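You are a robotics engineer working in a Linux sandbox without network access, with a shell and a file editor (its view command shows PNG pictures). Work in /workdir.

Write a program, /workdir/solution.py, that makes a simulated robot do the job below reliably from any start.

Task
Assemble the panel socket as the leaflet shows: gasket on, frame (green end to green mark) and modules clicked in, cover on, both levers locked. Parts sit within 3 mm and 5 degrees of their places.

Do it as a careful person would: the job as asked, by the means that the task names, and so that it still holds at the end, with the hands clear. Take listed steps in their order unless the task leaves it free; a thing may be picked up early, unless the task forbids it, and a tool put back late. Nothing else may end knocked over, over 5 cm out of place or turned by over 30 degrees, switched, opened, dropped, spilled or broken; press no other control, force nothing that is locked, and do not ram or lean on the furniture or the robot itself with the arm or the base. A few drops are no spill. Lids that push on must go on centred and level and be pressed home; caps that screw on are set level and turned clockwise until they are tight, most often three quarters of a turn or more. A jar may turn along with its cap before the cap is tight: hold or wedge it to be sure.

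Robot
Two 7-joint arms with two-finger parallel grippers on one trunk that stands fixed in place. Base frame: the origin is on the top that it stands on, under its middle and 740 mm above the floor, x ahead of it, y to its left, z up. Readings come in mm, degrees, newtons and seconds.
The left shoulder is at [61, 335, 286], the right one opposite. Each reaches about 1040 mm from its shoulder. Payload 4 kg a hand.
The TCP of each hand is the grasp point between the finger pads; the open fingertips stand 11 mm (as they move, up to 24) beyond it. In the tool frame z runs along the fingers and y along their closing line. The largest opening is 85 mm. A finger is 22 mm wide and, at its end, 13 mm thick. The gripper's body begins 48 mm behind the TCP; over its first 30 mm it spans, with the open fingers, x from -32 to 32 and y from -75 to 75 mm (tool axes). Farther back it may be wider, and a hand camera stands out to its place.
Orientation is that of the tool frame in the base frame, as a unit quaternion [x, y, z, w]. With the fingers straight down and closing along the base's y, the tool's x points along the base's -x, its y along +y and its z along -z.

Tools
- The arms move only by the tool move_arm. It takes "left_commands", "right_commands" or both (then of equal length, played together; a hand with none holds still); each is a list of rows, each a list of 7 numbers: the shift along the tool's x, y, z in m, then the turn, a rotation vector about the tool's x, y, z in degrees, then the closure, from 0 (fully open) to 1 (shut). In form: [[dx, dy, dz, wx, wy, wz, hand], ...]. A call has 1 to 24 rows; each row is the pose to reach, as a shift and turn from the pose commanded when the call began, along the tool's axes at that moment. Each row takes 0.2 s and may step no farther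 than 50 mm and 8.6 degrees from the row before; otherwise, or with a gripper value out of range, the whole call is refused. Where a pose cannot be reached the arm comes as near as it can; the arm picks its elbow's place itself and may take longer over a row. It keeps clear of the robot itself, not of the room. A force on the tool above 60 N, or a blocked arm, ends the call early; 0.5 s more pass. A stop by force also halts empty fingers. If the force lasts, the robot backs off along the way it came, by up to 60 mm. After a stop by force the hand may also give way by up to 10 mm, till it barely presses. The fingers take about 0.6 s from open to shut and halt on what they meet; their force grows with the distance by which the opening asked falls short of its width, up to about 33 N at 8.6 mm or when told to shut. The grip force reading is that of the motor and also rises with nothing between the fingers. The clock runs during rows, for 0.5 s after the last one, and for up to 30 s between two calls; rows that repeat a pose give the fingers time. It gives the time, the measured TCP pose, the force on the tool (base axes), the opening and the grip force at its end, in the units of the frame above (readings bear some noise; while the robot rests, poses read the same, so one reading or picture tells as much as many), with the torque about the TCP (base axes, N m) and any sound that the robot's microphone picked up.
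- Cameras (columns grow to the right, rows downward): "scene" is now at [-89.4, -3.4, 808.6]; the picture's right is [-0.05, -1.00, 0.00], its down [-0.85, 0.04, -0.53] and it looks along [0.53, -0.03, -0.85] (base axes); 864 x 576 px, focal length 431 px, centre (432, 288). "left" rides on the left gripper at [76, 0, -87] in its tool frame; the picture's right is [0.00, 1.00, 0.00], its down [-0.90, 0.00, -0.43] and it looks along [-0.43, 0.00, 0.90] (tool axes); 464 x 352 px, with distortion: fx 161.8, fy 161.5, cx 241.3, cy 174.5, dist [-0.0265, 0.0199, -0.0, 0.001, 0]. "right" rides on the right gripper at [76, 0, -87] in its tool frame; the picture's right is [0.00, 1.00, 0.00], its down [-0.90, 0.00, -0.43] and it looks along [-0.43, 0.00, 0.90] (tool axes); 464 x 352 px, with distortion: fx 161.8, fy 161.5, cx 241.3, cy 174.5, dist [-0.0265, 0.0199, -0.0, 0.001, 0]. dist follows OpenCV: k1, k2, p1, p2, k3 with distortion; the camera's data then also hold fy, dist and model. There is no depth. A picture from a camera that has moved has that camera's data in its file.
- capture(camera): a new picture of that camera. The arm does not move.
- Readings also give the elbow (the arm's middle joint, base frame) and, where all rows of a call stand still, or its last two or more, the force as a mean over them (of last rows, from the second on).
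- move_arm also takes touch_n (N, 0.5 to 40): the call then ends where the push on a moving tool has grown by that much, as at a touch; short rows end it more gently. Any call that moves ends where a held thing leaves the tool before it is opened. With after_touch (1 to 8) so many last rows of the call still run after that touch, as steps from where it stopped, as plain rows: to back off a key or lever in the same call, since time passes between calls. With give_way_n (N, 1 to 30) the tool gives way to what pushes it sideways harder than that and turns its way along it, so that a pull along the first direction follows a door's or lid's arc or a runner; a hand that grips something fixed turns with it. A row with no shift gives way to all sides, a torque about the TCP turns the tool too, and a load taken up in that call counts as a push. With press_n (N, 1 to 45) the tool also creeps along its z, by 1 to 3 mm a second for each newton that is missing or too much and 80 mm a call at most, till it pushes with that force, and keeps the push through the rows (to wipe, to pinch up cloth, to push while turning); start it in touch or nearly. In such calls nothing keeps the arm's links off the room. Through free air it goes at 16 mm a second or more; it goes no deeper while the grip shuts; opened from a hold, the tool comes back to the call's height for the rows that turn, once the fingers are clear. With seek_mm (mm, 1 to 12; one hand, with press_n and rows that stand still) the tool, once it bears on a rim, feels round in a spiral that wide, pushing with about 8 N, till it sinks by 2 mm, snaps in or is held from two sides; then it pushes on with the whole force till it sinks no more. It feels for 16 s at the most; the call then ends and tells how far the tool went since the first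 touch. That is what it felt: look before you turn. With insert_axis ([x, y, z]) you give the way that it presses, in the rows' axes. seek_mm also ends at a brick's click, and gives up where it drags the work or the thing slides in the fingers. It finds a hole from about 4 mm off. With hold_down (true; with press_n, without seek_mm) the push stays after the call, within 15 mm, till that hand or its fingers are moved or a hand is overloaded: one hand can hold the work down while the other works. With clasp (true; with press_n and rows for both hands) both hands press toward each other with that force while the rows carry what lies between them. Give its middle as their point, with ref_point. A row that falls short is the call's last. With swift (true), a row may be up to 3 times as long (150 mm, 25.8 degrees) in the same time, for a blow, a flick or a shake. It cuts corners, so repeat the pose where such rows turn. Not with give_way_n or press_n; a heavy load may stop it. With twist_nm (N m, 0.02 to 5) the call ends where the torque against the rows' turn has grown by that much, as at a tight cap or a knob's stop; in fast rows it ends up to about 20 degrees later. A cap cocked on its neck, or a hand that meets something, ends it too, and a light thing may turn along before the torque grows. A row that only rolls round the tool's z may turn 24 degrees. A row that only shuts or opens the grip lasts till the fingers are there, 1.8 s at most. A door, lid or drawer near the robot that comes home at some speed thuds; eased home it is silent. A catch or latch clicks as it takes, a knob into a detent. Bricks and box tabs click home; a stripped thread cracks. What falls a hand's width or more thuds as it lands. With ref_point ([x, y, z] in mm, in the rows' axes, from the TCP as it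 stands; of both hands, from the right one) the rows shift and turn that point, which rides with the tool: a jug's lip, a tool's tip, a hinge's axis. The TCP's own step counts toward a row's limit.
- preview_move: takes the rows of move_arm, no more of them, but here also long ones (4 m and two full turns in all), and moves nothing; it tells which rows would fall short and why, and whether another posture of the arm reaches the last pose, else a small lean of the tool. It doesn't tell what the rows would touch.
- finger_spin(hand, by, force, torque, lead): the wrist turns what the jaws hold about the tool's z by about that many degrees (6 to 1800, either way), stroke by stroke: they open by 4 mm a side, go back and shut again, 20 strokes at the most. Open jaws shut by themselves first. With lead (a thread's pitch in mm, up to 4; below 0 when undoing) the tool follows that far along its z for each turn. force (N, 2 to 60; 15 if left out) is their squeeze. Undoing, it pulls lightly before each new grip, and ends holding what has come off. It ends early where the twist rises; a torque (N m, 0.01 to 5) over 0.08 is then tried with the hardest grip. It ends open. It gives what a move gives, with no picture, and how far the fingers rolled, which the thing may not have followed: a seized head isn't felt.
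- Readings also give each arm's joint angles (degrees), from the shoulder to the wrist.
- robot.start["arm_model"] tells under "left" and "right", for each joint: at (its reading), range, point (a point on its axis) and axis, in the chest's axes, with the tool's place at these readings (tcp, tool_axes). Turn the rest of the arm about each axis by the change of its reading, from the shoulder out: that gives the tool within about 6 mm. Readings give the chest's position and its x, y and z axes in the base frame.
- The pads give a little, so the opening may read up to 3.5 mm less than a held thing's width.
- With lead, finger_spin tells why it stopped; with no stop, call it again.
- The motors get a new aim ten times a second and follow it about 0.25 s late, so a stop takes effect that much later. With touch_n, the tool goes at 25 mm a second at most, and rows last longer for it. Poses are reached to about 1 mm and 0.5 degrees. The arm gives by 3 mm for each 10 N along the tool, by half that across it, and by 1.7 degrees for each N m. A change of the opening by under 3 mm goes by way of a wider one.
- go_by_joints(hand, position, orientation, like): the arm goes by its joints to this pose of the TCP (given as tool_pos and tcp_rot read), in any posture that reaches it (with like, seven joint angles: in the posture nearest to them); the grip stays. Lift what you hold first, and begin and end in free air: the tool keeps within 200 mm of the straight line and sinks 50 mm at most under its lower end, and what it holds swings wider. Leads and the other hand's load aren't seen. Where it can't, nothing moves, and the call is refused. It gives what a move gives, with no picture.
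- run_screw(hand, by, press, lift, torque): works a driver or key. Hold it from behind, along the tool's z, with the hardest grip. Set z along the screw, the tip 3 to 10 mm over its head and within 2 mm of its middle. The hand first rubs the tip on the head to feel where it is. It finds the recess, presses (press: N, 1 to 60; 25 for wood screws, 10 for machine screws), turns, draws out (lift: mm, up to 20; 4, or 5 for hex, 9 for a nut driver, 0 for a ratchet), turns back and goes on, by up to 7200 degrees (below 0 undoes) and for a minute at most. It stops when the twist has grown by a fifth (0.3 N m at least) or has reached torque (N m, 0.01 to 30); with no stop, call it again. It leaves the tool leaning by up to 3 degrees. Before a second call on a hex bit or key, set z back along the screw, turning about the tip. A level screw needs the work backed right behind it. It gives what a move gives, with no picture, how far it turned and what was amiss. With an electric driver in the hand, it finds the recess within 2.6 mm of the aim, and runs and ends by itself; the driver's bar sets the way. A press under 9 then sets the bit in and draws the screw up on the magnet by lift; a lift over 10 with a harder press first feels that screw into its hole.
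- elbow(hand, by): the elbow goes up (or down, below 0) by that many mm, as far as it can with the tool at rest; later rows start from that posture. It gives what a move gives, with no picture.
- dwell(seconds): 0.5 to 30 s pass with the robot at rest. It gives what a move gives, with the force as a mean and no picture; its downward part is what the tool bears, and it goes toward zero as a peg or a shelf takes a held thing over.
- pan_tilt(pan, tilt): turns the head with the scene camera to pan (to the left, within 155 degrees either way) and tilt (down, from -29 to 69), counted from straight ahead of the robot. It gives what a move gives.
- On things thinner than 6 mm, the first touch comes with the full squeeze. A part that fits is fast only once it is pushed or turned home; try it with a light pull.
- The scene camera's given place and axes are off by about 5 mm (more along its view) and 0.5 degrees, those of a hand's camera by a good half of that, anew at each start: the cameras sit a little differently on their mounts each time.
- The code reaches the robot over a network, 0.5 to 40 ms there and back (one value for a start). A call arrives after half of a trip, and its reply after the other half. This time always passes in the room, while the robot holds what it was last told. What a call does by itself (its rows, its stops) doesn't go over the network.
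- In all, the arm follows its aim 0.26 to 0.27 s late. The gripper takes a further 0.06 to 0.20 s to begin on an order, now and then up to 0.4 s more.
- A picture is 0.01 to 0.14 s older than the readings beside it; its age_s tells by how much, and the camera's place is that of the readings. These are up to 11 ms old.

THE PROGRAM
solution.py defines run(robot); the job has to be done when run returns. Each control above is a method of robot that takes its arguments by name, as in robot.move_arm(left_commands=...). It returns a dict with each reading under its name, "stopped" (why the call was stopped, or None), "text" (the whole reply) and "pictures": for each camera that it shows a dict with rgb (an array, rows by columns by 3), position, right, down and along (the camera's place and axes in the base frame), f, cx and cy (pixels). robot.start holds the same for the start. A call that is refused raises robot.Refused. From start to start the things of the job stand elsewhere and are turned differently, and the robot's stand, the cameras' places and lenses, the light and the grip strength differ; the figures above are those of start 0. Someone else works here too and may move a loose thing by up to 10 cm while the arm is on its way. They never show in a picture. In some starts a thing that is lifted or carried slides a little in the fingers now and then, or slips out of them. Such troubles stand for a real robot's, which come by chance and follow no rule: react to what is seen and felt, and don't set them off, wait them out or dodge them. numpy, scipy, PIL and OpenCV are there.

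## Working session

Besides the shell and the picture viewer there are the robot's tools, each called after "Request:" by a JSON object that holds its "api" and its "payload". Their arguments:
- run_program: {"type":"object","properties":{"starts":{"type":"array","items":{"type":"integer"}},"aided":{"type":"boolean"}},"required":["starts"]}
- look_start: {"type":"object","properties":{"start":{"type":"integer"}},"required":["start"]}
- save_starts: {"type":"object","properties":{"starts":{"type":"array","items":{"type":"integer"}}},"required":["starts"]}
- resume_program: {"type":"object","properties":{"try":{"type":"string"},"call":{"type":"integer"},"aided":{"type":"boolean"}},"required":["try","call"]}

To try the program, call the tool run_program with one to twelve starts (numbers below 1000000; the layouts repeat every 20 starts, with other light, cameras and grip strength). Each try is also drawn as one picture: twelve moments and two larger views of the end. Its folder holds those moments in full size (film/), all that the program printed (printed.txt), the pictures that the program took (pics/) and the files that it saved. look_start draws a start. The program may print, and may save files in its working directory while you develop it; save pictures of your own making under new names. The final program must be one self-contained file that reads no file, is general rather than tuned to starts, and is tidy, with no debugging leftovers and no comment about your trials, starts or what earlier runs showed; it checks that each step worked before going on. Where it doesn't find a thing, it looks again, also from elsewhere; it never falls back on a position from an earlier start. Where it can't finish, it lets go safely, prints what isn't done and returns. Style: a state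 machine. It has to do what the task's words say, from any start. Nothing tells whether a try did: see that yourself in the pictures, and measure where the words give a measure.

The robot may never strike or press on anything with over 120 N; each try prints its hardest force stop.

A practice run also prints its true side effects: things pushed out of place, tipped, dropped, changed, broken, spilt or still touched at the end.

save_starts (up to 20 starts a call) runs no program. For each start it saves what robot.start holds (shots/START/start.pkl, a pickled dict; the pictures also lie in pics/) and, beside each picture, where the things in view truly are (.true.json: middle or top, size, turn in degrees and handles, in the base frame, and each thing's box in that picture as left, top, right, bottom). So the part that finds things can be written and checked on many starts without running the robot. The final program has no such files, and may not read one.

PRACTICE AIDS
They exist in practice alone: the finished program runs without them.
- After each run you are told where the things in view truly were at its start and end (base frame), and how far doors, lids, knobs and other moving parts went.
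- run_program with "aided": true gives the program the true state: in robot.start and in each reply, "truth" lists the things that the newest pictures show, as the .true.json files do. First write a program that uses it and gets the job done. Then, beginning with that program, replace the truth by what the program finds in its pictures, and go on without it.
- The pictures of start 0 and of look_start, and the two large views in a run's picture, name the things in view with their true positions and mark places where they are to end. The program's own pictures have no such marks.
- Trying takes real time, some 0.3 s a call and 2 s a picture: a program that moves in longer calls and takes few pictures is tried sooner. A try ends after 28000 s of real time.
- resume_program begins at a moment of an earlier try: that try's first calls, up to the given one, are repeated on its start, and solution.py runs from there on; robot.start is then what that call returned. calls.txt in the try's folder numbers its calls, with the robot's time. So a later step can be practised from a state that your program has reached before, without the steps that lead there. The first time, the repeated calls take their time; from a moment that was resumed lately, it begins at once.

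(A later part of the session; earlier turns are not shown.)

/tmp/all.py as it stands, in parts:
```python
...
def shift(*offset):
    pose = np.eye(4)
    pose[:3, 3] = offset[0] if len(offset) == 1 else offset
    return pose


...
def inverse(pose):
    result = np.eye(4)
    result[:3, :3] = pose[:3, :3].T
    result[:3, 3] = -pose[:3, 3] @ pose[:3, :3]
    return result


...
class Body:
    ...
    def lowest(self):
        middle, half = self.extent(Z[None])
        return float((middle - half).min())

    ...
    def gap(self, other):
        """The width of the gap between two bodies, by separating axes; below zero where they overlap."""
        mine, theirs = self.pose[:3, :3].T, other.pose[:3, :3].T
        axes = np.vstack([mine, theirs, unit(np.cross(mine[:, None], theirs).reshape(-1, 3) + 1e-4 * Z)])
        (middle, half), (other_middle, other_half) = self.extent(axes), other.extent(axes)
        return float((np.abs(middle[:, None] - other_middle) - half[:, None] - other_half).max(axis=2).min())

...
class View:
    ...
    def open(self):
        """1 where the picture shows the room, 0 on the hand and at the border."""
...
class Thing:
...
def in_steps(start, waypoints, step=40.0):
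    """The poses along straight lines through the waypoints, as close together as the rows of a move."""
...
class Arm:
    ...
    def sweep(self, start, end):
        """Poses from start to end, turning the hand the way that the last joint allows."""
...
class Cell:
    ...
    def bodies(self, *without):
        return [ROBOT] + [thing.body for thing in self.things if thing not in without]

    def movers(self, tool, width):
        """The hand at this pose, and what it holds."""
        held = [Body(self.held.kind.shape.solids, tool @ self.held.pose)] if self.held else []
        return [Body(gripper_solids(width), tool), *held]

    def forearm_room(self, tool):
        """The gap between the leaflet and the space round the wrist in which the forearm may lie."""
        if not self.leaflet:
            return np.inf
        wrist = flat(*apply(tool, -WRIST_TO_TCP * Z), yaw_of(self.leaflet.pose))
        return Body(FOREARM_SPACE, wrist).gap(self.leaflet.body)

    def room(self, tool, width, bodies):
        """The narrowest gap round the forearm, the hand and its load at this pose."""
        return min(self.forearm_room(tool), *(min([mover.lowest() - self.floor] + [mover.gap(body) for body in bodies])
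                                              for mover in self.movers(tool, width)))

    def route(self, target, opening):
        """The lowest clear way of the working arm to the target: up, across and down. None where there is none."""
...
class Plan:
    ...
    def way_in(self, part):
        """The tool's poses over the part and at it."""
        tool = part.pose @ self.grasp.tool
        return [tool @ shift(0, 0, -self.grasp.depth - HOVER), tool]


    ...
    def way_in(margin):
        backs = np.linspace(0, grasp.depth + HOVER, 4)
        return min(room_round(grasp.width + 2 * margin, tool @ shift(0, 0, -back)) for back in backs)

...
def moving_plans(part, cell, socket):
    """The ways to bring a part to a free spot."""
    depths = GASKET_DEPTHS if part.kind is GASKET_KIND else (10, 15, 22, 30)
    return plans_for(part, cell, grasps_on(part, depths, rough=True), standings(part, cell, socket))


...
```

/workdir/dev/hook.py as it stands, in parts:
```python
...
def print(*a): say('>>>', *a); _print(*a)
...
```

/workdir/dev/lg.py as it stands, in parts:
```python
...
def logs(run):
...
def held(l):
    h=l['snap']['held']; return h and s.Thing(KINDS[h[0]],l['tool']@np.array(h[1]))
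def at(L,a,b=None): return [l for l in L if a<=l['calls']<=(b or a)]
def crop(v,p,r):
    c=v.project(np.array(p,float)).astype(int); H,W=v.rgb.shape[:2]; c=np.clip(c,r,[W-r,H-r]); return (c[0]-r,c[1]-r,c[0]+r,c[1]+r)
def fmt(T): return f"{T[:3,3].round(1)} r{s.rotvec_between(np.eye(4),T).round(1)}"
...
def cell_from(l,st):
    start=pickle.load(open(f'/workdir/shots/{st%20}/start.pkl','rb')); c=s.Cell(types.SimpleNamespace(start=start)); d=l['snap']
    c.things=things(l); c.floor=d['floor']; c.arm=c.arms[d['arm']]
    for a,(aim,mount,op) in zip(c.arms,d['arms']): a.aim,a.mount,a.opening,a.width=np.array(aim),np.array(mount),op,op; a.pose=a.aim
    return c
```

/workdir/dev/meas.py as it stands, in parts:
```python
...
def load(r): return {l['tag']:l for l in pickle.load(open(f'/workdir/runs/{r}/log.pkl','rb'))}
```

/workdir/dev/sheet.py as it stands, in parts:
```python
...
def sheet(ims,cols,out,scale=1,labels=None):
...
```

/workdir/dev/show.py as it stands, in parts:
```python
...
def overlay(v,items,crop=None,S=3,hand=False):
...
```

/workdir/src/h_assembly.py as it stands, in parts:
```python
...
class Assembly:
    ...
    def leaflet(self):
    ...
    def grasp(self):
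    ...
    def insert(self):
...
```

```bash
cd /workdir; cut -c1-220 runs/030_start60/dev.txt | sed -n 8,40p; echo; grep -n -A42 "DROP orange" runs/030_start62/dev.txt | cut -c1-300
```

```text
[88 124s] survey soc0.35[0 0] lea0.53[ 23 411] boa0.42[254  16] sta0.72[-236   29] fra0.70[ 83 149] cov0.72[242  59] gas0.75[289 -62] ora0.67[-87 111] yel0.67[-341   87] blu0.54[-100  200] pur0.50[-107  -80] whi0.71[-200
[88 124s] CHOOSE gasket cpu50
[96 162s]   look gasket 0.82 [290. -61.  16.] tilt0 err[-0.4 -0.  -0.5] tilt0 2
[98 168s]   plan left INSERT cost1.5 g0.6 p0.0 w52.0 open68.0 d7.0 lean0 slide[0. 0. 0.]
[100 169s]     fit grasp 0.80 [-0.6 -0.7 -0. ] r[ 0. -0.  0.]
[105 177s]     in hand [-1.4 -0.   3.3] r[-0.  -0.3  0. ] w52.0 sup0.52/0.92 err[ 0.2 -1.1 -1.3] tilt0
[107 180s] DROP gasket 9 12 [ 0. -0. 95.]
[109 182s] >>> insert: dropped
[116 195s]    recover -> CHOOSE 
[116 195s] CHOOSE gasket cpu53
[137 223s]     found 0.22 t0 err[-56.9 -22.3  23.5] tilt79 | 0.19 t96 err[-51.7 -49.9  11.4] tilt79 | 0.00 t0 err[-108.5 -109.5  -38.5] tilt79
[149 265s]     found 0.36 t5 err[-57.3 -21.9  22.1] tilt79 | 0.00 t0 err[-37.3 -45.3 -22.5] tilt79
[161 279s]     found 0.19 t90 err[-54.1 -53.8  21. ] tilt79 | 0.00 t0 err[-47.4 -52.1 -22.5] tilt79
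[161 279s] >>> search: the gasket isn't found
[168 294s]    recover -> CHOOSE 
[168 294s] CHOOSE gasket cpu96
[192 320s]     found 0.48 t95 err[-41.2 -36.6  39.7] tilt79 | 0.28 t86 err[-48.9 -38.3  54.4] tilt79 | 0.25 t96 err[-75. -18.  84.] tilt79
[204 360s]     found 0.05 t94 err[-41.1 -37.2  39.9] tilt79 | 0.01 t0 err[-31.2 -72.6 -22.5] tilt79
[216 373s]     found 0.02 t87 err[-49.1 -38.3  54.9] tilt79
[228 385s]     found 0.02 t90 err[-68.3 -11.8  83. ] tilt79
[228 385s] >>> search: the gasket isn't found
[235 396s]    recover -> CHOOSE 
[235 396s] CHOOSE gasket cpu130
[260 436s]     found 0.17 t90 err[-87.6  -3.4  -4. ] tilt79 | 0.16 t3 err[-58.2 -22.3  22.5] tilt79 | 0.15 t95 err[-47.4 -45.4  10. ] tilt79
[272 481s]     found 0.11 t90 err[-88.1  -3.9  -4. ] tilt79
[284 495s]     found 0.20 t0 err[-58.8 -23.2  23.5] tilt79
[296 508s]     found 0.11 t90 err[-48.4 -50.3  21. ] tilt79 | 0.00 t0 err[-33.5 -41.9 -22.5] tilt79
[296 508s] >>> search: the gasket isn't found
[301 519s]    recover -> CHOOSE 
[301 519s] CHOOSE gasket cpu172
[329 557s]     found 0.28 t8 err[-71.7 -25.6  27.9] tilt79 | 0.10 t124 err[-53.7  -8.1  47. ] tilt79 | 0.08 t103 err[-5.7  2.4 32.5] tilt79
[341 600s]     found 0.25 t3 err[-71.  -25.7  29.5] tilt79
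[353 613s]     found 0.12 t129 err[-54.   -7.   47.8] tilt79 | 0.06 t90 err[-75.    6.3  -4. ] tilt79

60:[323 562s] DROP orange module 10 12 [-44.   0. 109.]
61-[325 563s] >>> insert: dropped
62-[333 578s]    recover -> CHOOSE 
63-[333 578s] CHOOSE orange module cpu168
64-[354 607s]     found 0.77 t90 err[-0.4 -0.2  0.4] tilt90
65-[366 648s]     found 0.78 t90 err[-0.2  0.3  0.4] tilt90
66-[366 648s]    search -> ORIENT 
67-[366 648s]     holes [0.9 0.4 0. ] None
68-[375 666s]     holes [0.9 0.4 0. ] 0.021
69-[375 666s]     holes [ 0.4 -0.9  0. ] None
70-[379 671s]     holes [ 0.4 -0.9  0. ] 0.012
71-[379 671s]     holes [-0.4  0.9 -0. ] None
72-[383 678s]     holes [-0.4  0.9 -0. ] None
73-[383 678s]     holes [-0.9 -0.4 -0. ] None
74-[391 693s]     holes [-0.9 -0.4 -0. ] 0.027
75-[391 693s]   look orange module 0.78 [-103.  -68.    7.] tilt90 err[0.  0.  0.4] tilt90 7
76-[393 702s]   plan right SET_DOWN cost12.8 g1.7 p0.0 w30.0 open46.0 d13.4 lean30 slide[0. 0. 0.]
77-[395 703s]     fit grasp 0.93 [-0.   0.6  0.2] r[0.2 0.  0. ]
78-[400 712s]     in hand [-0.1 -0.1  2.7] r[ 0.  -0.2 -0. ] w30.2 sup0.68/0.98 err[-0.7  1.1 -1. ] tilt94
79-[404 717s]     in hand [-0.1  0.   0.1] r[ 0. -0.  0.] w30.2 sup0.97/0.97 err[-0.3  1.  -0.7] tilt94
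80-[406 721s]     move_arm  the force on the tool changed by as much as was asked; the c
81-[408 723s]    set_down -> LOOK 
82-[416 731s]     holes [-0.7 -0.7  0. ] None
83-[426 749s]     holes [-0.7 -0.7  0. ] 0.019
84-[426 749s]     holes [-0.7  0.7  0. ] None
85-[430 754s]     holes [-0.7  0.7  0. ] 0.245
86-[430 754s]     holes [ 0.7 -0.7 -0. ] None
87-[434 758s]     holes [ 0.7 -0.7 -0. ] 0.014
88-[434 758s]     holes [ 0.7  0.7 -0. ] None
89-[438 764s]     holes [ 0.7  0.7 -0. ] 0.025
90-[438 764s]   look orange module 0.91 [ 24. 175.   7.] tilt90 err[0.3 0.2 0.5] tilt90 6
91-[445 786s]   plan right SET_DOWN cost2.9 g1.0 p0.0 w30.0 open46.0 d13.5 lean30 slide[0. 0. 0.]
92-[447 787s]     fit grasp 0.69 [0.  0.1 0.8] r[-0.5  0.   0. ]
93-[452 795s]     in hand [1.1 0.  0.2] r[-0.   0.8  0.1] w30.1 sup0.61/0.77 err[-0.2  0.3 -0.7] tilt90
94-[452 795s] >>> set_down: there is no way on with the orange module
95-[454 802s]     move_arm  the force on the tool changed by as much as was asked; the c
96-[461 815s]    recover -> CHOOSE 
97-[461 815s] CHOOSE orange module cpu216
98-[470 827s]     holes [ 0.7 -0.7  0. ] None
99-[474 833s]     holes [ 0.7 -0.7  0. ] 0.009
100-[474 833s]     holes [-0.7 -0.7  0. ] None
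101-[482 852s]     holes [-0.7 -0.7  0. ] 0.028
102-[482 852s]     holes [ 0.7  0.7 -0. ] None
```

```bash
cd /workdir; cat dev/y2.py; cat > dev/z4.py <<'EOF'
import sys; sys.path.insert(0,'/workdir/dev')
from lg import *
run,c1,c2=sys.argv[1],int(sys.argv[2]),int(sys.argv[3])
L=logs(run); st=int(run.split('start')[1])
l=[l for l in L if l['calls']<=c1][-1]; cell=cell_from(l,st); cell.leaflet=cell.things[1]
l2=at(L,c2)[0]
part=cell.things[l['snap']['part']]; m=held(l2); 
print(fmt(part.pose), fmt(m.pose), fmt(l2['tool']))
plans=s.moving_plans(part,cell,cell.things[0])
for p in plans[:6]:
    arm=p.arm; cell.arm=arm; tool=p.way_in(part)[-1]; arm.aim=arm.pose=s.shift(0,0,52)@tool; arm.width=p.grasp.width
    things=cell.things; cell.things=[t for t in things if t is not part]; cell.held=s.Thing(part.kind,s.inverse(p.grasp.tool))
    tgt=s.shift(0,0,25)@p.goal@p.grasp.tool
    print(arm.side,round(p.cost,1),fmt(tool),'->',fmt(tgt),cell.route(tgt,0) is not None)
    for h in (70,155,250):
        up,over=(s.shift(0,0,max(0,h-min(m.lowest() for m in cell.movers(q,arm.width))))@q for q in (arm.aim,tgt)); ac=arm.sweep(up,over); B=cell.bodies()
        print('  ',h,'across',round(min(cell.room(q,arm.width,B) for q in ac)),'leaf',round(min(m.gap(cell.leaflet.body) for q in ac[1:-1] or ac for m in cell.movers(q,arm.width))),'fore',round(min(cell.forearm_room(q) for q in ac)),'down',round(min(cell.room(q,arm.width,B) for q in s.in_steps(ac[-1],[tgt]))),'up',round(cell.room(arm.aim,arm.width,B)),round(min(cell.room(q,arm.width,B) for q in s.in_steps(arm.aim,ac[:1]))))
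    cell.things=things; cell.held=None
EOF
export OMP_NUM_THREADS=1; python3 dev/z4.py 030_start62 447 452; grep -A3 "plan.*SET_DOWN" runs/030_start62/dev.txt | grep -v "fit grasp" | cut -c1-200 | tail -32
```

```text
from lg import *
import collections
run,calls=sys.argv[1],int(sys.argv[2])
L=logs(run); l=[x for x in L if x['calls']<=calls][-1]
c=cell_from(l,int(run.split('start')[1])); c.leaflet=c.things[1]; part=c.things[l['snap']['part']]
if len(sys.argv)>3: part.pose=s.best_of(s.fit_thing(part.kind,w,[x['view'] for x in L if x['calls']<=calls][-2:],c.bodies(part),s.LEVEL) for w in s.turned_over(part,180)).pose
print(part.kind.name,fmt(part.pose),part.middle)
depths = s.GASKET_DEPTHS if part.kind is s.GASKET_KIND else (10, 15, 22, 30)
G=list(s.grasps_on(part,depths,True)); print(len(G))
cnt=collections.Counter(); B=c.bodies(part); spots=s.free_spots(part,c,c.things[0]); print(spots)
for g in G:
    tool=part.pose@g.tool; lean=round(180-s.tilt_of(tool))
    st=min(a.strain(tool) for a in c.arms); fr=c.forearm_room(tool)
    hand=s.Body(s.gripper_solids(g.width),tool); gaps=[hand.gap(b) for b in B]; k=int(np.argmin(gaps))
    why='strain' if st>=1 else 'gap '+(['robot']+[t.kind.name for t in c.things if t is not part])[k] if min(gaps)<0 else 'pick' if not s.pick_with(g,part,B) else 'forearm' if fr<=5 else 'ok'
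    cnt[(why,lean)]+=1
for k in sorted(cnt): print(k,cnt[k])
t0=time.time(); P=s.moving_plans(part,c,c.things[0]); print(len(P),time.time()-t0)
for p in P[:5]: print(p.arm.side,round(p.cost,1),fmt(p.goal))
[331.2 -84.    7.5] r[-100.4   42.3  100.4] [332.2 -83.5  59.1] r[-100.5   42.3  100.1] [315.4 -66.3  78.8] r[ 59.  139.4 -15.7]
right 2.1 [314.5 -66.9  27.4] r[ 58.8 139.7 -15.8] -> [251.5  -3.8  49. ] r[128.7 -53.3  74.3] False
   70 across -46 leaf 78 fore -6 down 22 up 51 61
   155 across -46 leaf 120 fore 60 down 22 up 51 61
   250 across -46 leaf 168 fore 143 down 22 up 51 61
right 2.2 [314.5 -66.9  27.4] r[ 58.8 139.7 -15.8] -> [304.7 -56.7  48.9] r[128.7 -53.3  74.3] False
   70 across -13 leaf 70 fore -13 down 25 up 51 61
   155 across -12 leaf 113 fore 57 down 25 up 51 61
   250 across -12 leaf 160 fore 139 down 25 up 51 61
right 2.4 [311.3 -63.6  27.4] r[ 58.8 139.7 -15.8] -> [251.5  -3.8  53.6] r[128.7 -53.3  74.3] False
   70 across -45 leaf 80 fore -3 down 22 up 51 60
   155 across -45 leaf 122 fore 64 down 22 up 51 61
   250 across -45 leaf 170 fore 147 down 22 up 51 61
right 2.5 [313.2 -65.5  25.9] r[ 53.1 126.2 -22. ] -> [252.6  -4.8  50.9] r[140.8 -58.3  58.3] False
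   70 across -1 leaf 87 fore 44 down 23 up 35 35
   155 across -1 leaf 129 fore 115 down 23 up 35 35
   250 across -1 leaf 177 fore 197 down 23 up 35 36
right 2.5 [311.3 -63.6  27.4] r[ 58.8 139.7 -15.8] -> [304.7 -56.7  53.5] r[128.7 -53.3  74.3] False
   70 across -13 leaf 72 fore -9 down 25 up 51 60
   155 across -13 leaf 115 fore 61 down 25 up 51 61
   250 across -13 leaf 162 fore 143 down 25 up 51 61
right 2.6 [313.2 -65.5  25.9] r[ 53.1 126.2 -22. ] -> [305.7 -57.8  50.9] r[140.8 -58.3  58.3] True
   70 across 35 leaf 79 fore 38 down 25 up 35 35
   155 across 38 leaf 122 fore 109 down 25 up 35 35
   250 across 38 leaf 169 fore 196 down 25 up 35 36
--
[445 786s]   plan right SET_DOWN cost2.9 g1.0 p0.0 w30.0 open46.0 d13.5 lean30 slide[0. 0. 0.]
[452 795s]     in hand [1.1 0.  0.2] r[-0.   0.8  0.1] w30.1 sup0.61/0.77 err[-0.2  0.3 -0.7] tilt90
[452 795s] >>> set_down: there is no way on with the orange module
--
[497 888s]   plan right SET_DOWN cost2.9 g1.0 p0.0 w30.0 open46.0 d13.4 lean30 slide[0. 0. 0.]
[504 896s]     in hand [ 1.1 -0.1  0.2] r[-0.   1.3 -0.1] w29.9 sup0.60/0.80 err[-0.5  1.  -0.6] tilt90
[504 896s] >>> set_down: there is no way on with the orange module
--
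[552 989s]   plan right SET_DOWN cost2.9 g1.0 p0.0 w30.0 open46.0 d13.5 lean30 slide[0. 0. 0.]
[560 999s]     in hand [0.8 0.  0.2] r[-0.   1.8  0. ] w29.9 sup0.57/0.74 err[-0.2  1.1 -0.2] tilt90
[560 999s] >>> set_down: there is no way on with the orange module
--
[606 1094s]   plan right SET_DOWN cost2.9 g1.0 p0.0 w30.0 open46.0 d13.4 lean30 slide[0. 0. 0.]
[613 1103s]     in hand [-0.7 -0.1  2.6] r[-0.   1.5 -0. ] w29.8 sup0.59/0.85 err[ 1.  -1.4 -1.5] tilt90
[613 1103s] >>> set_down: there is no way on with the orange module
--
[659 1193s]   plan right SET_DOWN cost2.9 g1.0 p0.0 w30.0 open46.0 d13.4 lean30 slide[0. 0. 0.]
[666 1202s]     in hand [ 0.8 -0.   0.2] r[-0.   1.3  0. ] w30.0 sup0.65/0.81 err[-0.6  0.1 -0.9] tilt90
[666 1202s] >>> set_down: there is no way on with the orange module
--
[714 1295s]   plan right SET_DOWN cost2.9 g1.0 p0.0 w30.0 open46.0 d13.5 lean30 slide[0. 0. 0.]
[721 1304s]     in hand [1.4 0.2 0.2] r[0.  1.4 0. ] w30.0 sup0.61/0.77 err[-1.1  0.8 -0.1] tilt90
[721 1304s] >>> set_down: there is no way on with the orange module
--
[770 1397s]   plan right SET_DOWN cost2.9 g1.0 p0.0 w30.0 open46.0 d13.5 lean30 slide[0. 0. 0.]
[777 1406s]     in hand [1.1 0.  0.2] r[0.  1.2 0. ] w30.2 sup0.61/0.76 err[-0.1  0.6 -1.1] tilt90
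[777 1406s] >>> set_down: there is no way on with the orange module
--
[824 1495s]   plan right SET_DOWN cost2.9 g1.0 p0.0 w30.0 open46.0 d13.5 lean30 slide[0. 0. 0.]
[831 1504s]     in hand [0.6 0.1 0.2] r[-0.   1.6  0. ] w30.2 sup0.66/0.84 err[-0.   0.4 -0.8] tilt90
[831 1504s] >>> set_down: there is no way on with the orange module
```

```bash
cd /workdir; cat dev/sheet.py; cat > dev/z5.py <<'EOF'
import sys; sys.path.insert(0,'/workdir/dev')
from lg import *
run,a,b=sys.argv[1],int(sys.argv[2]),int(sys.argv[3]); p=list(map(float,sys.argv[4].split(','))); r=int(sys.argv[5]) if len(sys.argv)>5 else 70
L=at(logs(run),a,b)
ims=[overlay(l['view'],[],crop(l['view'],p,r),max(1,round(210/r))) for l in L]
ims=[cv2.cvtColor(i,cv2.COLOR_RGB2BGR) for i in ims]; n=3 if len(ims)<=6 else 4
ims+=[ims[0]*0]*(-len(ims)%n)
cv2.imwrite('/tmp/v.png',np.vstack([np.hstack(ims[i:i+n]) for i in range(0,len(ims),n)])); print([l['calls'] for l in L])
EOF
python3 dev/z5.py 030_start60 116 141 510,-13,41 60
```

```text
import sys,pickle,cv2,numpy as np
def sheet(ims,cols,out,scale=1,labels=None):
    ims=[cv2.resize(np.ascontiguousarray(i),None,fx=scale,fy=scale,interpolation=cv2.INTER_CUBIC) for i in ims]
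    H=max(i.shape[0] for i in ims);W=max(i.shape[1] for i in ims)
    rows=(len(ims)+cols-1)//cols
    S=np.zeros((rows*H,cols*W,3),np.uint8)
    for k,i in enumerate(ims):
        if i.ndim==2: i=np.dstack([i]*3)
        i=np.clip(i,0,255).astype(np.uint8).copy()
        if labels: cv2.putText(i,str(labels[k]),(3,14),0,0.5,(255,0,255),1)
        S[k//cols*H:k//cols*H+i.shape[0],k%cols*W:k%cols*W+i.shape[1]]=i
    cv2.imwrite(out,S[:,:,::-1])
[121, 125, 129, 133, 137, 141]
```

View /tmp/v.png

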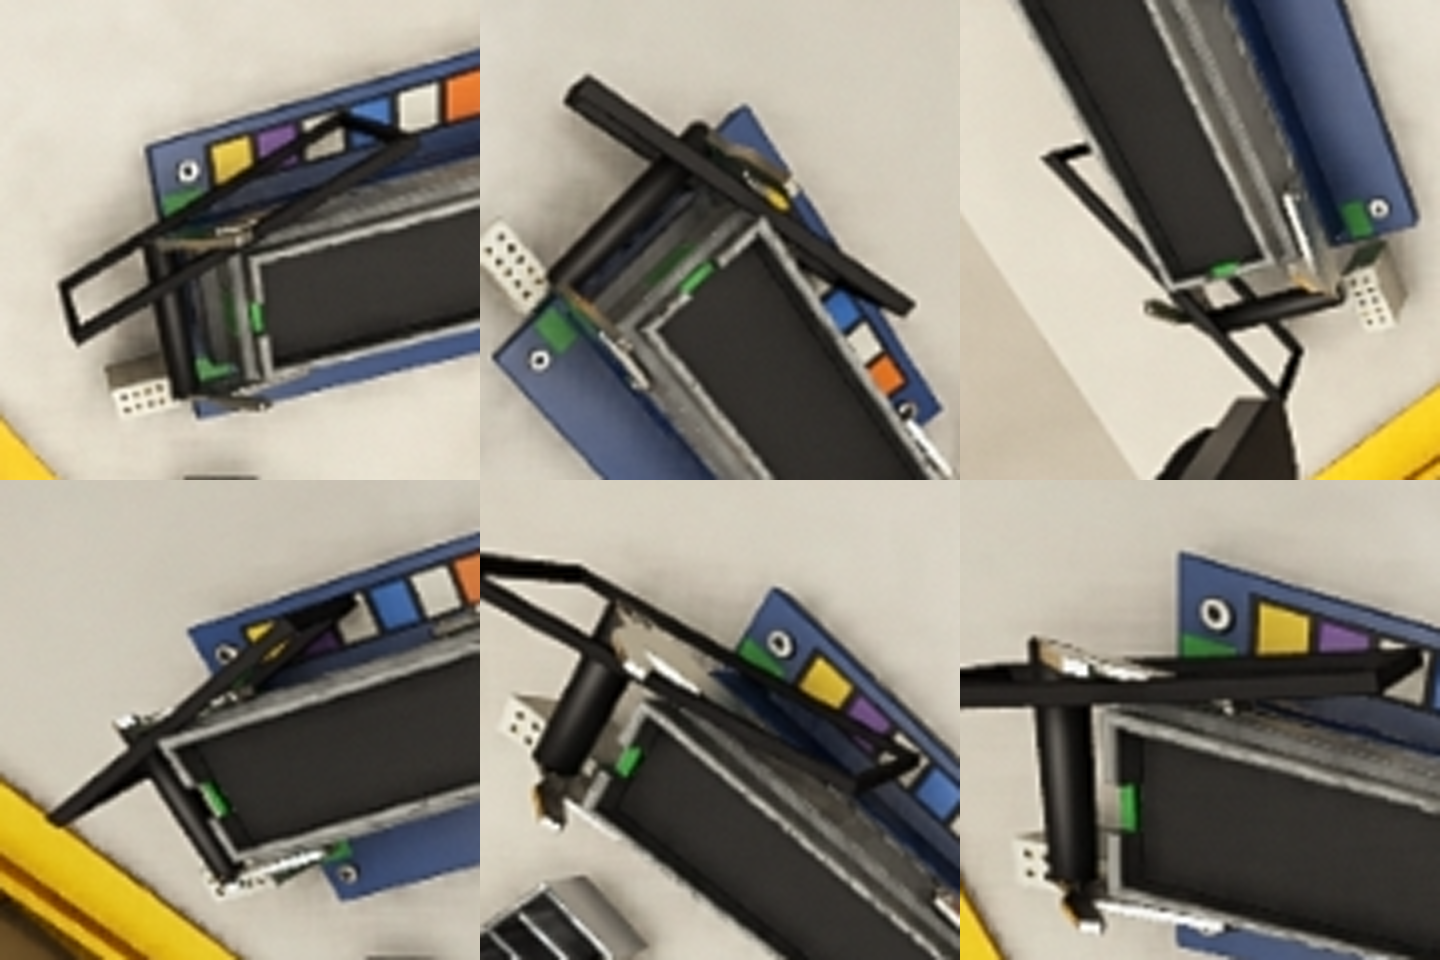

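```bash
cd /workdir; for d in runs/0*; do if [ -f $d/dev.txt ] && ! grep -q "DROP" $d/dev.txt; then echo -n "$(basename $d):$(grep -c -E 'LOST|has left the fingers|left the tool' $d/dev.txt) "; fi; done; echo; grep -h -B3 LOST runs/02[5-8]*/dev.txt | grep -E "LOST|plan" | sed -e 's/LOST.*\] r\[/LOST r[/' | cut -c1-160; grep -h LOST runs/028*/dev.txt | head -1 | cut -c1-700
```

```text
022_start14:0 023_start14:0 024_start14:0 025_start22:0 025_start23:0 025_start25:0 025_start26:0 025_start27:0 025_start29:0 025_start31:0 025_start32:0 025_start34:0 025_start36:0 025_start37:0 025_start39:0 027_start40:0 027_start41:0 027_start46:0 027_start49:6 027_start51:0 027_start52:0 027_start57:0 027_start59:0 028_start42:1 028_start43:0 028_start44:0 028_start45:0 028_start47:0 028_start48:4 028_start50:0 028_start53:0 
[233 382s]   plan right INSERT cost0.3 g0.0 p0.0 w30.0 open46.0 d15.0 lean0 slide[0. 0. 0.]
[242 395s]     LOST r[ 113.6 -139.6   -0. ] [-96.4   4.6 143.8] insert
[292 466s]   plan right INSERT cost0.1 g0.1 p0.0 w30.0 open46.0 d11.0 lean0 slide[0. 0. 0.]
[301 478s]     LOST r[-177.5   30.1    0. ] [-27.1  18.3 163.8] insert
[429 723s]   plan right SET_DOWN cost13.9 g4.7 p2.5 w28.800774853970104 open44.800774853970104 d22.0 lean60 slide[ 18.4 -18.4   0. ]
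[440 738s]     LOST r[141.5 -33.6  81.8] [-140.3   14.7  186.3] set_down
[606 1017s]   plan right INSERT cost0.2 g0.0 p0.0 w52.0 open68.0 d26.0 lean8 slide[0. 0. 0.]
[615 1029s]     LOST r[-177.8  -18.4   13.2] [132.8  83.1 138.6] insert
[134 220s]   plan right INSERT cost0.9 g0.6 p0.0 w52.0 open68.0 d7.0 lean0 slide[0. 0. 0.]
[143 231s]     LOST r[177.7 -28.2   0. ] [127.4 -55.6 116.2] insert
[196 340s]   plan right INSERT cost0.7 g0.6 p0.0 w52.0 open68.0 d7.0 lean0 slide[0. 0. 0.]
[206 352s]     LOST r[177.3 -30.4   0. ] [118.  -51.1 115.8] insert
[143 231s]     LOST t: 230.6 left_tool_pos: [228.9, 692.5, 379.8] left_tcp_rot: [0.976, -0.218, -0.002, 0.0] left_force: [0.3, -0.2, 0.5] left_wrist_torque: [-0.01, -0.03, 0.04] left_width: 85.3 left_finger_force: 0.2 left_joint angles: [-66.2, 11.8, -1.4, 79.7, 0.4, 88.5, 89.9] left_elbow: [90.9, 410.3, 697.2] right_tool_pos: [479.7, 94.1, 116.2] right_tcp_rot: [0.753, 0.658, 0.003, -0.002] right_force: [0.8, -0.1,  [161.5 -72.3  84.6] r[177.7 -28.2   0. ] [127.4 -55.6 116.2] insert
```

```bash
cd /workdir; grep -A75 "DROP cover" runs/030_start63/dev.txt | grep -v -E "holes|CHOOSE cover|recover ->" | cut -c1-200; echo; grep -A48 "DROP purple" runs/030_start64/dev.txt | grep -v -E "CHOOSE p|recover ->" | cut -c1-200
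```

```text
[729 1146s] DROP cover 11 23 [182.  53. 156.]
[731 1148s] >>> insert: dropped
[760 1191s]     found 0.73 t79 err[ 0.3  0.9 -0. ] tilt103
[772 1233s]     found 0.76 t79 err[0.1 1.2 0.5] tilt103
[772 1233s]    search -> ORIENT 
[780 1244s]   look cover 0.76 [157.  57.  30.] tilt79 err[0.2 1.3 0.5] tilt103 5
[782 1249s]   plan right SET_DOWN cost15.4 g1.0 p0.0 w38.2 open54.2 d15.0 lean32 slide[0. 0. 0.]
[784 1250s]     fit grasp 0.74 [-0.1 -0.2 -0.9] r[-0.   1.2 -0.2]
[788 1257s] >>> grasp: the fingers didn't close on the cover
[813 1300s]   look cover 0.73 [157.  56.  29.] tilt101 err[0.5 0.5 0.4] tilt103 4
[815 1307s]   plan right SET_DOWN cost15.5 g1.2 p0.0 w38.2 open54.2 d30.0 lean32 slide[0. 0. 0.]
[817 1308s]     fit grasp 0.65 [-0.2 -0.1 -0.5] r[-0.  -0.1  0. ]
[822 1317s] >>> grasp: the cover has left the fingers
[850 1361s]     found 0.64 t103 err[0.  1.6 1.3] tilt103
[864 1404s]     found 0.62 t103 err[-0.6  1.7  1. ] tilt103
[864 1404s]    search -> ORIENT 
[879 1430s]   look cover 0.62 [126.  89.  30.] tilt77 err[-0.6  1.8  1. ] tilt103 5
[881 1438s]   plan left SET_DOWN cost15.3 g1.2 p0.1 w38.2 open54.2 d15.0 lean32 slide[0. 0. 0.]
[883 1439s]     fit grasp 0.67 [-0.2  0.  -0.1] r[0.  0.4 0.1]
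[887 1445s] >>> grasp: the fingers didn't close on the cover
[921 1508s]   look cover 0.71 [127.  88.  30.] tilt100 err[-0.6  0.3  1.4] tilt103 4
[923 1515s]   plan left SET_DOWN cost16.0 g1.8 p0.3 w38.2 open54.2 d22.0 lean31 slide[0. 0. 0.]
[925 1516s]     fit grasp 0.61 [ 1.3 -0.1  0.7] r[-0.   0.5  0.1]
[927 1520s] >>> grasp: the fingers didn't close on the cover
[956 1571s]   look cover 0.55 [126.  89.  26.] tilt90 err[-0.1 -1.5 -3. ] tilt103 4
[958 1579s]   plan right SET_DOWN cost15.4 g1.0 p0.0 w38.2 open54.2 d22.0 lean30 slide[0. 0. 0.]
[960 1580s]     fit grasp 0.49 [ 0.1  0.  -0.2] r[ 0.  -0.2 -0. ]
[966 1589s]     in hand [ 0.5 -0.7 -0.1] r[-0.1  1.6 -0.3] w40.2 sup0.63/0.74 err[ 2.6 -3.5 -2.6] tilt103
[967 1589s]    preview: right hand would fall short: row 14 (row 14: the arm would meet the robot's body; short by 6.0 mm and 11.0 degrees; another posture of the arm reaches the last pose)
[967 1589s] >>> set_down: there is no way on with the cover
[969 1595s]     move_arm  the force on the tool changed by as much as was asked; the c
[973 1600s]    preview: right hand would fall short: row 14, 15, 16, 17 (row 14: joint 6, 7 at its end (1 is at the shoulder); short by 6.0 mm and 0.0 degrees; another posture of the arm reaches the l
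[994 1641s]   look cover 0.44 [126.  88.  26.] tilt90 err[ 2.1 -4.1 -3. ] tilt103 4
[997 1649s]   plan right SET_DOWN cost15.4 g1.0 p0.0 w38.2 open54.2 d22.0 lean30 slide[0. 0. 0.]
[999 1650s]     fit grasp 0.70 [-0.   0.   0.5] r[ 0.  -0.9 -0. ]
[1005 1660s]     in hand [ 0.8 -0.6 -0.1] r[-0.1  1.6 -0.3] w40.1 sup0.57/0.71 err[ 2.7 -3.9 -3.4] tilt103
[1011 1670s]     in hand [ 0.9 -0.2 -0.1] r[-0.   1.  -0.2] w40.1 sup0.61/0.61 err[ 4.9  1.3 -1.2] tilt90
[1013 1676s]     move_arm  the force on the tool changed by as much as was asked; the c
[1015 1678s]    set_down -> LOOK 
[1032 1701s]   look cover 0.65 [ 27. 130.  62.] tilt90 err[-1.  -0.9 -0. ] tilt90 4
[1034 1711s]   plan right SET_DOWN cost6.0 g1.0 p0.0 w52.0 open68.0 d30.0 lean30 slide[0. 0. 0.]
[1036 1712s]     fit grasp 0.81 [-0.   0.7  0.9] r[ 0.9 -0.   0. ]
[1038 1717s] >>> grasp: the fingers didn't close on the cover
[1065 1756s]   look cover 0.65 [ 27. 130.  62.] tilt90 err[-1.  -0.9 -0. ] tilt90 4
[1067 1766s]   plan right SET_DOWN cost6.1 g1.0 p0.0 w52.0 open68.0 d15.0 lean30 slide[0. 0. 0.]
[1069 1767s]     fit grasp 0.75 [-0.   0.5  1. ] r[ 0.4  0.  -0. ]
[1075 1776s]     in hand [0.4 0.2 0.1] r[-0.   0.2  0.1] w51.8 sup0.75/0.75 err[-1.  -0.2 -0.8] tilt90
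[1081 1785s]     in hand [ 0.2  0.1 -0. ] r[-0.2  0.   0.1] w51.8 sup0.93/0.93 err[ 0.3 -0.2 -0.9] tilt0
[1083 1789s]     move_arm  the force on the tool changed by as much as was asked; the c
[1085 1792s]    set_down -> LOOK 
[1093 1800s]   look cover 0.78 [-50. 126.  19.] tilt0 err[ 0.2 -0.2 -1.8] tilt0 2
[1095 1804s]   plan right INSERT cost0.0 g0.0 p0.0 w52.0 open68.0 d22.0 lean0 slide[0. 0. 0.]
[1097 1805s]     fit grasp 0.84 [0.  0.1 0. ] r[ 0. -0. -0.]
[1103 1815s]     in hand [-0.4  0.   0.1] r[ 0.  -0.1 -0.1] w52.0 sup0.79/0.79 err[-0.5 -0.4 -1.1] tilt0
[1107 1818s]     in hand [ 0.1 -0.   0.2] r[0.1 0.3 0. ] w52.0 sup0.74/0.74 err[-0.4  0.4 -1.7] tilt0
[1112 1826s]     down to 0.4 [-0.6  0.1  0.9] [-0.8 -0.4]
[1117 1832s]     press 17.4 [-0.4 -1.  -0.8]
[1118 1834s]     press 1.9 [0.2 0.1 0.1]
[1119 1836s]     press -0.2 [-4.2 -3.  10.7]
[1120 1837s]   pressed CHECK False
[1128 1845s]     fit check 0.79 [-0.7 -2.   0.4] r[-3.   0.  -0.2]
[1128 1845s]    check -> CHOOSE err[-0.4  0.5 -1.9] tilt0

[609 930s] DROP purple module 6 17 [-68.  46. 120.]
[611 932s] >>> insert: dropped
[642 976s]     found 0.11 t180 err[-82.6 369.   21. ] tilt90
[656 1021s]     found 0.06 t180 err[-89.3 369.1  22. ] tilt90
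[656 1021s] >>> search: the purple module isn't found
[691 1073s]     found 0.53 t0 err[-0.5 -0.4  0.1] tilt0
[691 1073s]     found 0.66 t90 err[ 1.  -0.4  0.4] tilt90
[704 1117s]     found 0.78 t90 err[ 0.1 -0.6  0.5] tilt90
[704 1117s]    search -> ORIENT 
[704 1117s]     holes [0.5 0.9 0. ] None
[708 1122s]     holes [0.5 0.9 0. ] 0.017
[708 1122s]     holes [-0.9  0.5  0. ] None
[717 1139s]     holes [-0.9  0.5  0. ] 0.029
[717 1139s]     holes [ 0.9 -0.5 -0. ] None
[725 1154s]     holes [ 0.9 -0.5 -0. ] None
[725 1154s]     holes [-0.5 -0.9 -0. ] None
[730 1163s]     holes [-0.5 -0.9 -0. ] 0.184
[730 1163s]   look purple module 0.78 [-306.  154.    8.] tilt90 err[ 0.2 -0.4  0.5] tilt90 7
[733 1174s]   plan right SET_DOWN cost12.6 g0.0 p0.0 w34.0 open50.0 d13.5 lean0 slide[0. 0. 0.]
[735 1174s]     fit grasp 0.74 [ 0.  -0.1 -0.7] r[-0.1  0.  -0. ]
[741 1184s]     in hand [-0.7 -0.2  0.1] r[-0.  -1.5 -0. ] w33.9 sup0.72/0.72 err[-1.1  0.5 -0. ] tilt90
[746 1189s]     in hand [-0.3  0.1  0. ] r[-0.  -0.2  0. ] w33.9 sup0.51/0.69 err[-0.7 -1.  -0.9] tilt90
[748 1194s]     move_arm  the force on the tool changed by as much as was asked; the c
[750 1196s]    set_down -> LOOK 
[759 1204s]     holes [ 0.7 -0.7  0. ] None
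[763 1209s]     holes [ 0.7 -0.7  0. ] 0.162
[763 1209s]     holes [0.7 0.7 0. ] None
[768 1215s]     holes [0.7 0.7 0. ] 0.027
[768 1215s]     holes [-0.7 -0.7 -0. ] None
[778 1234s]     holes [-0.7 -0.7 -0. ] 0.036
[778 1234s]     holes [-0.7  0.7 -0. ] None
[783 1240s]     holes [-0.7  0.7 -0. ] 0.014
[783 1240s]   look purple module 0.73 [-99. 126.   7.] tilt90 err[-0.6 -0.3  0.4] tilt90 6
[791 1264s]   plan right SET_DOWN cost5.3 g1.5 p0.0 w30.0 open46.0 d13.4 lean45 slide[0. 0. 0.]
[793 1265s]     fit grasp 0.82 [ 0.  -0.  -0.1] r[ 0.1 -0.  -0. ]
[798 1273s]     in hand [ 0.2 -0.   0. ] r[-0.  -0.2  0. ] w30.1 sup0.94/0.94 err[ 0.1 -0.4  0.4] tilt90
[803 1283s]     in hand [-0.6 -0.  -0. ] r[-0.   0.1  0. ] w30.1 sup0.83/0.83 err[-0.3 -0.3  1.4] tilt0
[805 1287s]     move_arm  the force on the tool changed by as much as was asked; the c
[807 1290s]    set_down -> LOOK 
[816 1300s]   look purple module 0.52 [-99. 125.  17.] tilt0 err[-0.6  0.7 -0. ] tilt0 2
[819 1306s]   plan right INSERT cost0.2 g0.0 p0.0 w15.0 open31.0 d11.0 lean0 slide[0. 0. 0.]
[821 1307s]     fit grasp 0.74 [-0.1  0.3 -0. ] r[ 0.  -0.  -1.2]
[827 1315s]     in hand [-3.1 -0.1  6. ] r[ 0.  -0.8 -0. ] w14.5 sup0.58/0.83 err[-1.9 -2.2 -5.9] tilt0
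[831 1319s]     in hand [ 0.1 -0.4  0. ] r[-0.1 -0.4 -0.1] w14.5 sup0.72/0.72 err[-3.  -2.4 -5.6] tilt0
[834 1324s]     down to 13.1 [-0.1  0.1  0. ] [ 0.6 -0.1]
```

```bash
cd /workdir; export OMP_NUM_THREADS=1; cat > /tmp/a.py <<'EOF'
import sys; sys.path.insert(0,'/workdir/dev')
from lg import *
L=logs('030_start63')
ims=[]
for c in (764,768,772,776,780,784,1024,1028,1032,1036,1075,1081):
    l=min(L,key=lambda l:abs(l['calls']-c)); t=[t for t in l['truth'] if 'cover' in t['name']][0]
    ims.append(overlay(l['view'],[],crop(l['view'],t['centre'],80),2))
print(t)
sheet(ims,4,'/tmp/v.png')
EOF
python3 /tmp/a.py; sed -n '785,790p;1037,1040p' runs/030_start63/calls.txt
```

```text
{'name': 'socket cover', 'centre': [407.0, -89.0, 45.0], 'size': [124.0, 64.0, 41.0], 'yaw': -45.0, 'tilt': 0, 'foot_top_z': [24.0, 65.0]}
785 1253.1 s move_arm
786 1254.1 s move_arm
787 1255.0 s move_arm
788 1256.7 s move_arm
789 1257.7 s dwell
790 1258.8 s move_arm
1037 1715.3 s move_arm
1038 1716.8 s move_arm
1039 1717.8 s dwell
1040 1718.7 s move_arm
```

View /tmp/v.png

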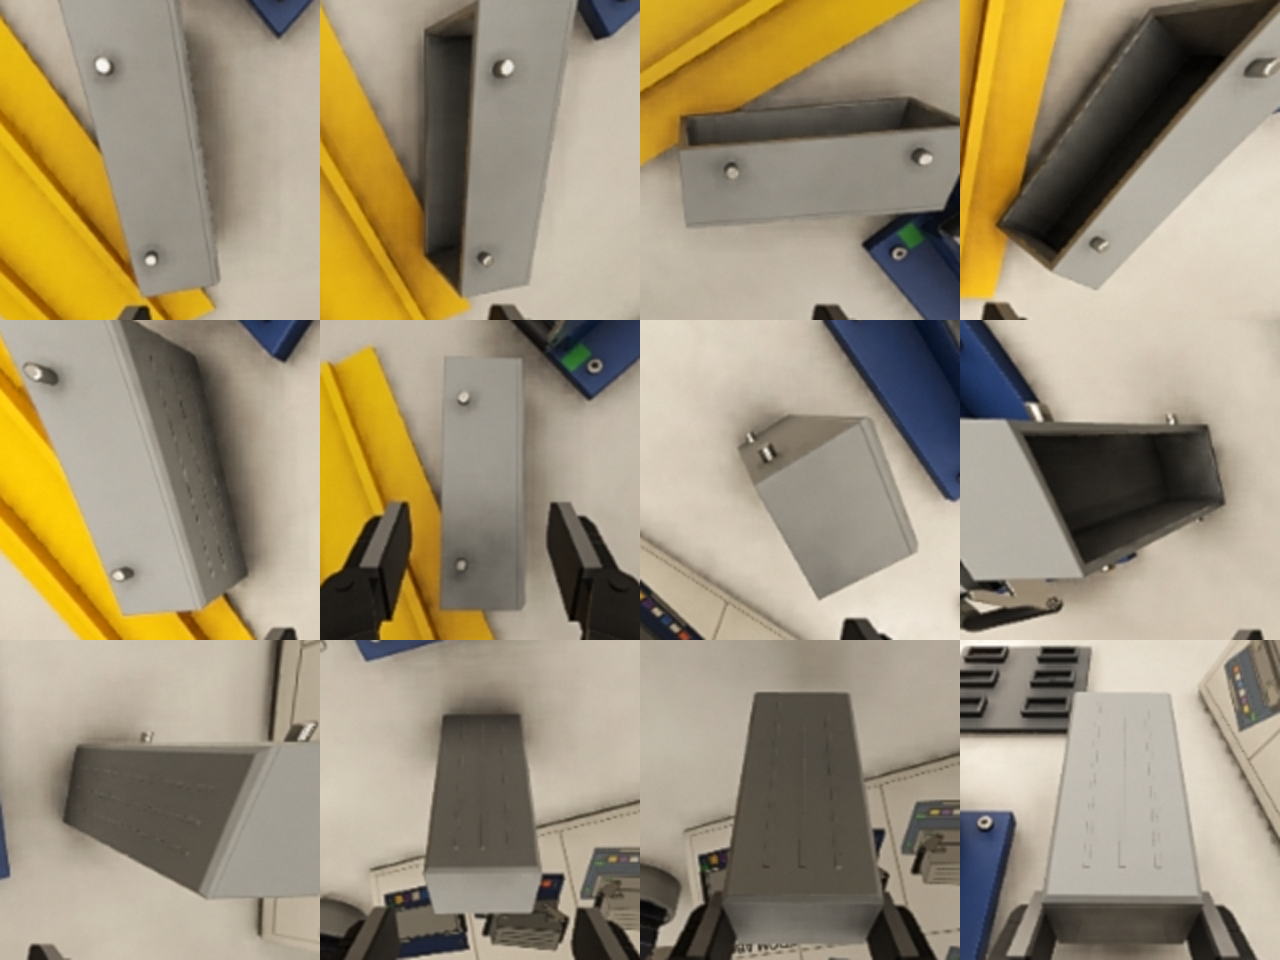

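```bash
cd /workdir; cat > dev/z3.py <<'EOF'
import pickle,numpy as np
D=sum((pickle.load(open(f'/tmp/insp{i}.pkl','rb')) for i in (0,1)),[])
def ev(name,th,gain,sags=(0,3,6,9,12),tilts=(0,8,-8)):
    E={0:[],1:[]}
    for d in D:
        if name not in d['name']: continue
        R=d['R']; f=R[0,0,0]
        if f[0]<th:
            b=max([v for k,v in R.items() if k[1] in sags and k[2] in tilts],key=lambda x:x[0])
            if b[0]>f[0]+gain: f=b
        e=f[1] if f[0]>.35 else d['e0']
        if name=='cover': e=e+[0,0,1.4]
        slid=int(np.linalg.norm(d['e0'])>2.9); E[slid].append((np.hypot(*e[:2]),abs(e[2])))
    print(name,th,gain,*[f"| n{len(v)} xy>1.8:{sum(a>1.8 for a,b in v)} xy>3:{sum(a>3 for a,b in v)} z>2.5:{sum(b>2.5 for a,b in v)} z>5:{sum(b>5 for a,b in v)}" for v in E.values()])
for n in ('module','gasket','frame','cover'):
  for th,g in ((0,0),(.5,.2),(.55,.25),(.7,.2),(.8,.1)): ev(n,th,g)
EOF
python3 dev/z3.py
```

```text
module 0 0 | n256 xy>1.8:3 xy>3:0 z>2.5:3 z>5:0 | n249 xy>1.8:58 xy>3:6 z>2.5:247 z>5:185
module 0.5 0.2 | n256 xy>1.8:3 xy>3:0 z>2.5:3 z>5:0 | n249 xy>1.8:65 xy>3:7 z>2.5:206 z>5:116
module 0.55 0.25 | n256 xy>1.8:3 xy>3:0 z>2.5:3 z>5:0 | n249 xy>1.8:67 xy>3:9 z>2.5:198 z>5:103
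module 0.7 0.2 | n256 xy>1.8:5 xy>3:0 z>2.5:4 z>5:0 | n249 xy>1.8:85 xy>3:14 z>2.5:180 z>5:53
module 0.8 0.1 | n256 xy>1.8:36 xy>3:7 z>2.5:49 z>5:7 | n249 xy>1.8:92 xy>3:14 z>2.5:146 z>5:18
gasket 0 0 | n49 xy>1.8:0 xy>3:0 z>2.5:0 z>5:0 | n48 xy>1.8:12 xy>3:0 z>2.5:46 z>5:30
gasket 0.5 0.2 | n49 xy>1.8:0 xy>3:0 z>2.5:0 z>5:0 | n48 xy>1.8:5 xy>3:0 z>2.5:20 z>5:10
gasket 0.55 0.25 | n49 xy>1.8:0 xy>3:0 z>2.5:0 z>5:0 | n48 xy>1.8:1 xy>3:0 z>2.5:13 z>5:5
gasket 0.7 0.2 | n49 xy>1.8:0 xy>3:0 z>2.5:0 z>5:0 | n48 xy>1.8:1 xy>3:0 z>2.5:3 z>5:1
gasket 0.8 0.1 | n49 xy>1.8:0 xy>3:0 z>2.5:0 z>5:0 | n48 xy>1.8:0 xy>3:0 z>2.5:2 z>5:0
frame 0 0 | n49 xy>1.8:19 xy>3:3 z>2.5:0 z>5:0 | n43 xy>1.8:21 xy>3:2 z>2.5:43 z>5:32
frame 0.5 0.2 | n49 xy>1.8:19 xy>3:3 z>2.5:0 z>5:0 | n43 xy>1.8:19 xy>3:3 z>2.5:4 z>5:0
frame 0.55 0.25 | n49 xy>1.8:19 xy>3:3 z>2.5:0 z>5:0 | n43 xy>1.8:20 xy>3:3 z>2.5:6 z>5:1
frame 0.7 0.2 | n49 xy>1.8:19 xy>3:3 z>2.5:0 z>5:0 | n43 xy>1.8:18 xy>3:3 z>2.5:2 z>5:0
frame 0.8 0.1 | n49 xy>1.8:19 xy>3:2 z>2.5:0 z>5:0 | n43 xy>1.8:18 xy>3:2 z>2.5:1 z>5:0
cover 0 0 | n42 xy>1.8:0 xy>3:0 z>2.5:5 z>5:0 | n38 xy>1.8:4 xy>3:1 z>2.5:38 z>5:34
cover 0.5 0.2 | n42 xy>1.8:0 xy>3:0 z>2.5:5 z>5:0 | n38 xy>1.8:3 xy>3:0 z>2.5:12 z>5:9
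cover 0.55 0.25 | n42 xy>1.8:0 xy>3:0 z>2.5:4 z>5:0 | n38 xy>1.8:3 xy>3:0 z>2.5:8 z>5:6
cover 0.7 0.2 | n42 xy>1.8:0 xy>3:0 z>2.5:1 z>5:0 | n38 xy>1.8:2 xy>3:0 z>2.5:2 z>5:2
cover 0.8 0.1 | n42 xy>1.8:0 xy>3:0 z>2.5:0 z>5:0 | n38 xy>1.8:2 xy>3:0 z>2.5:2 z>5:2
```

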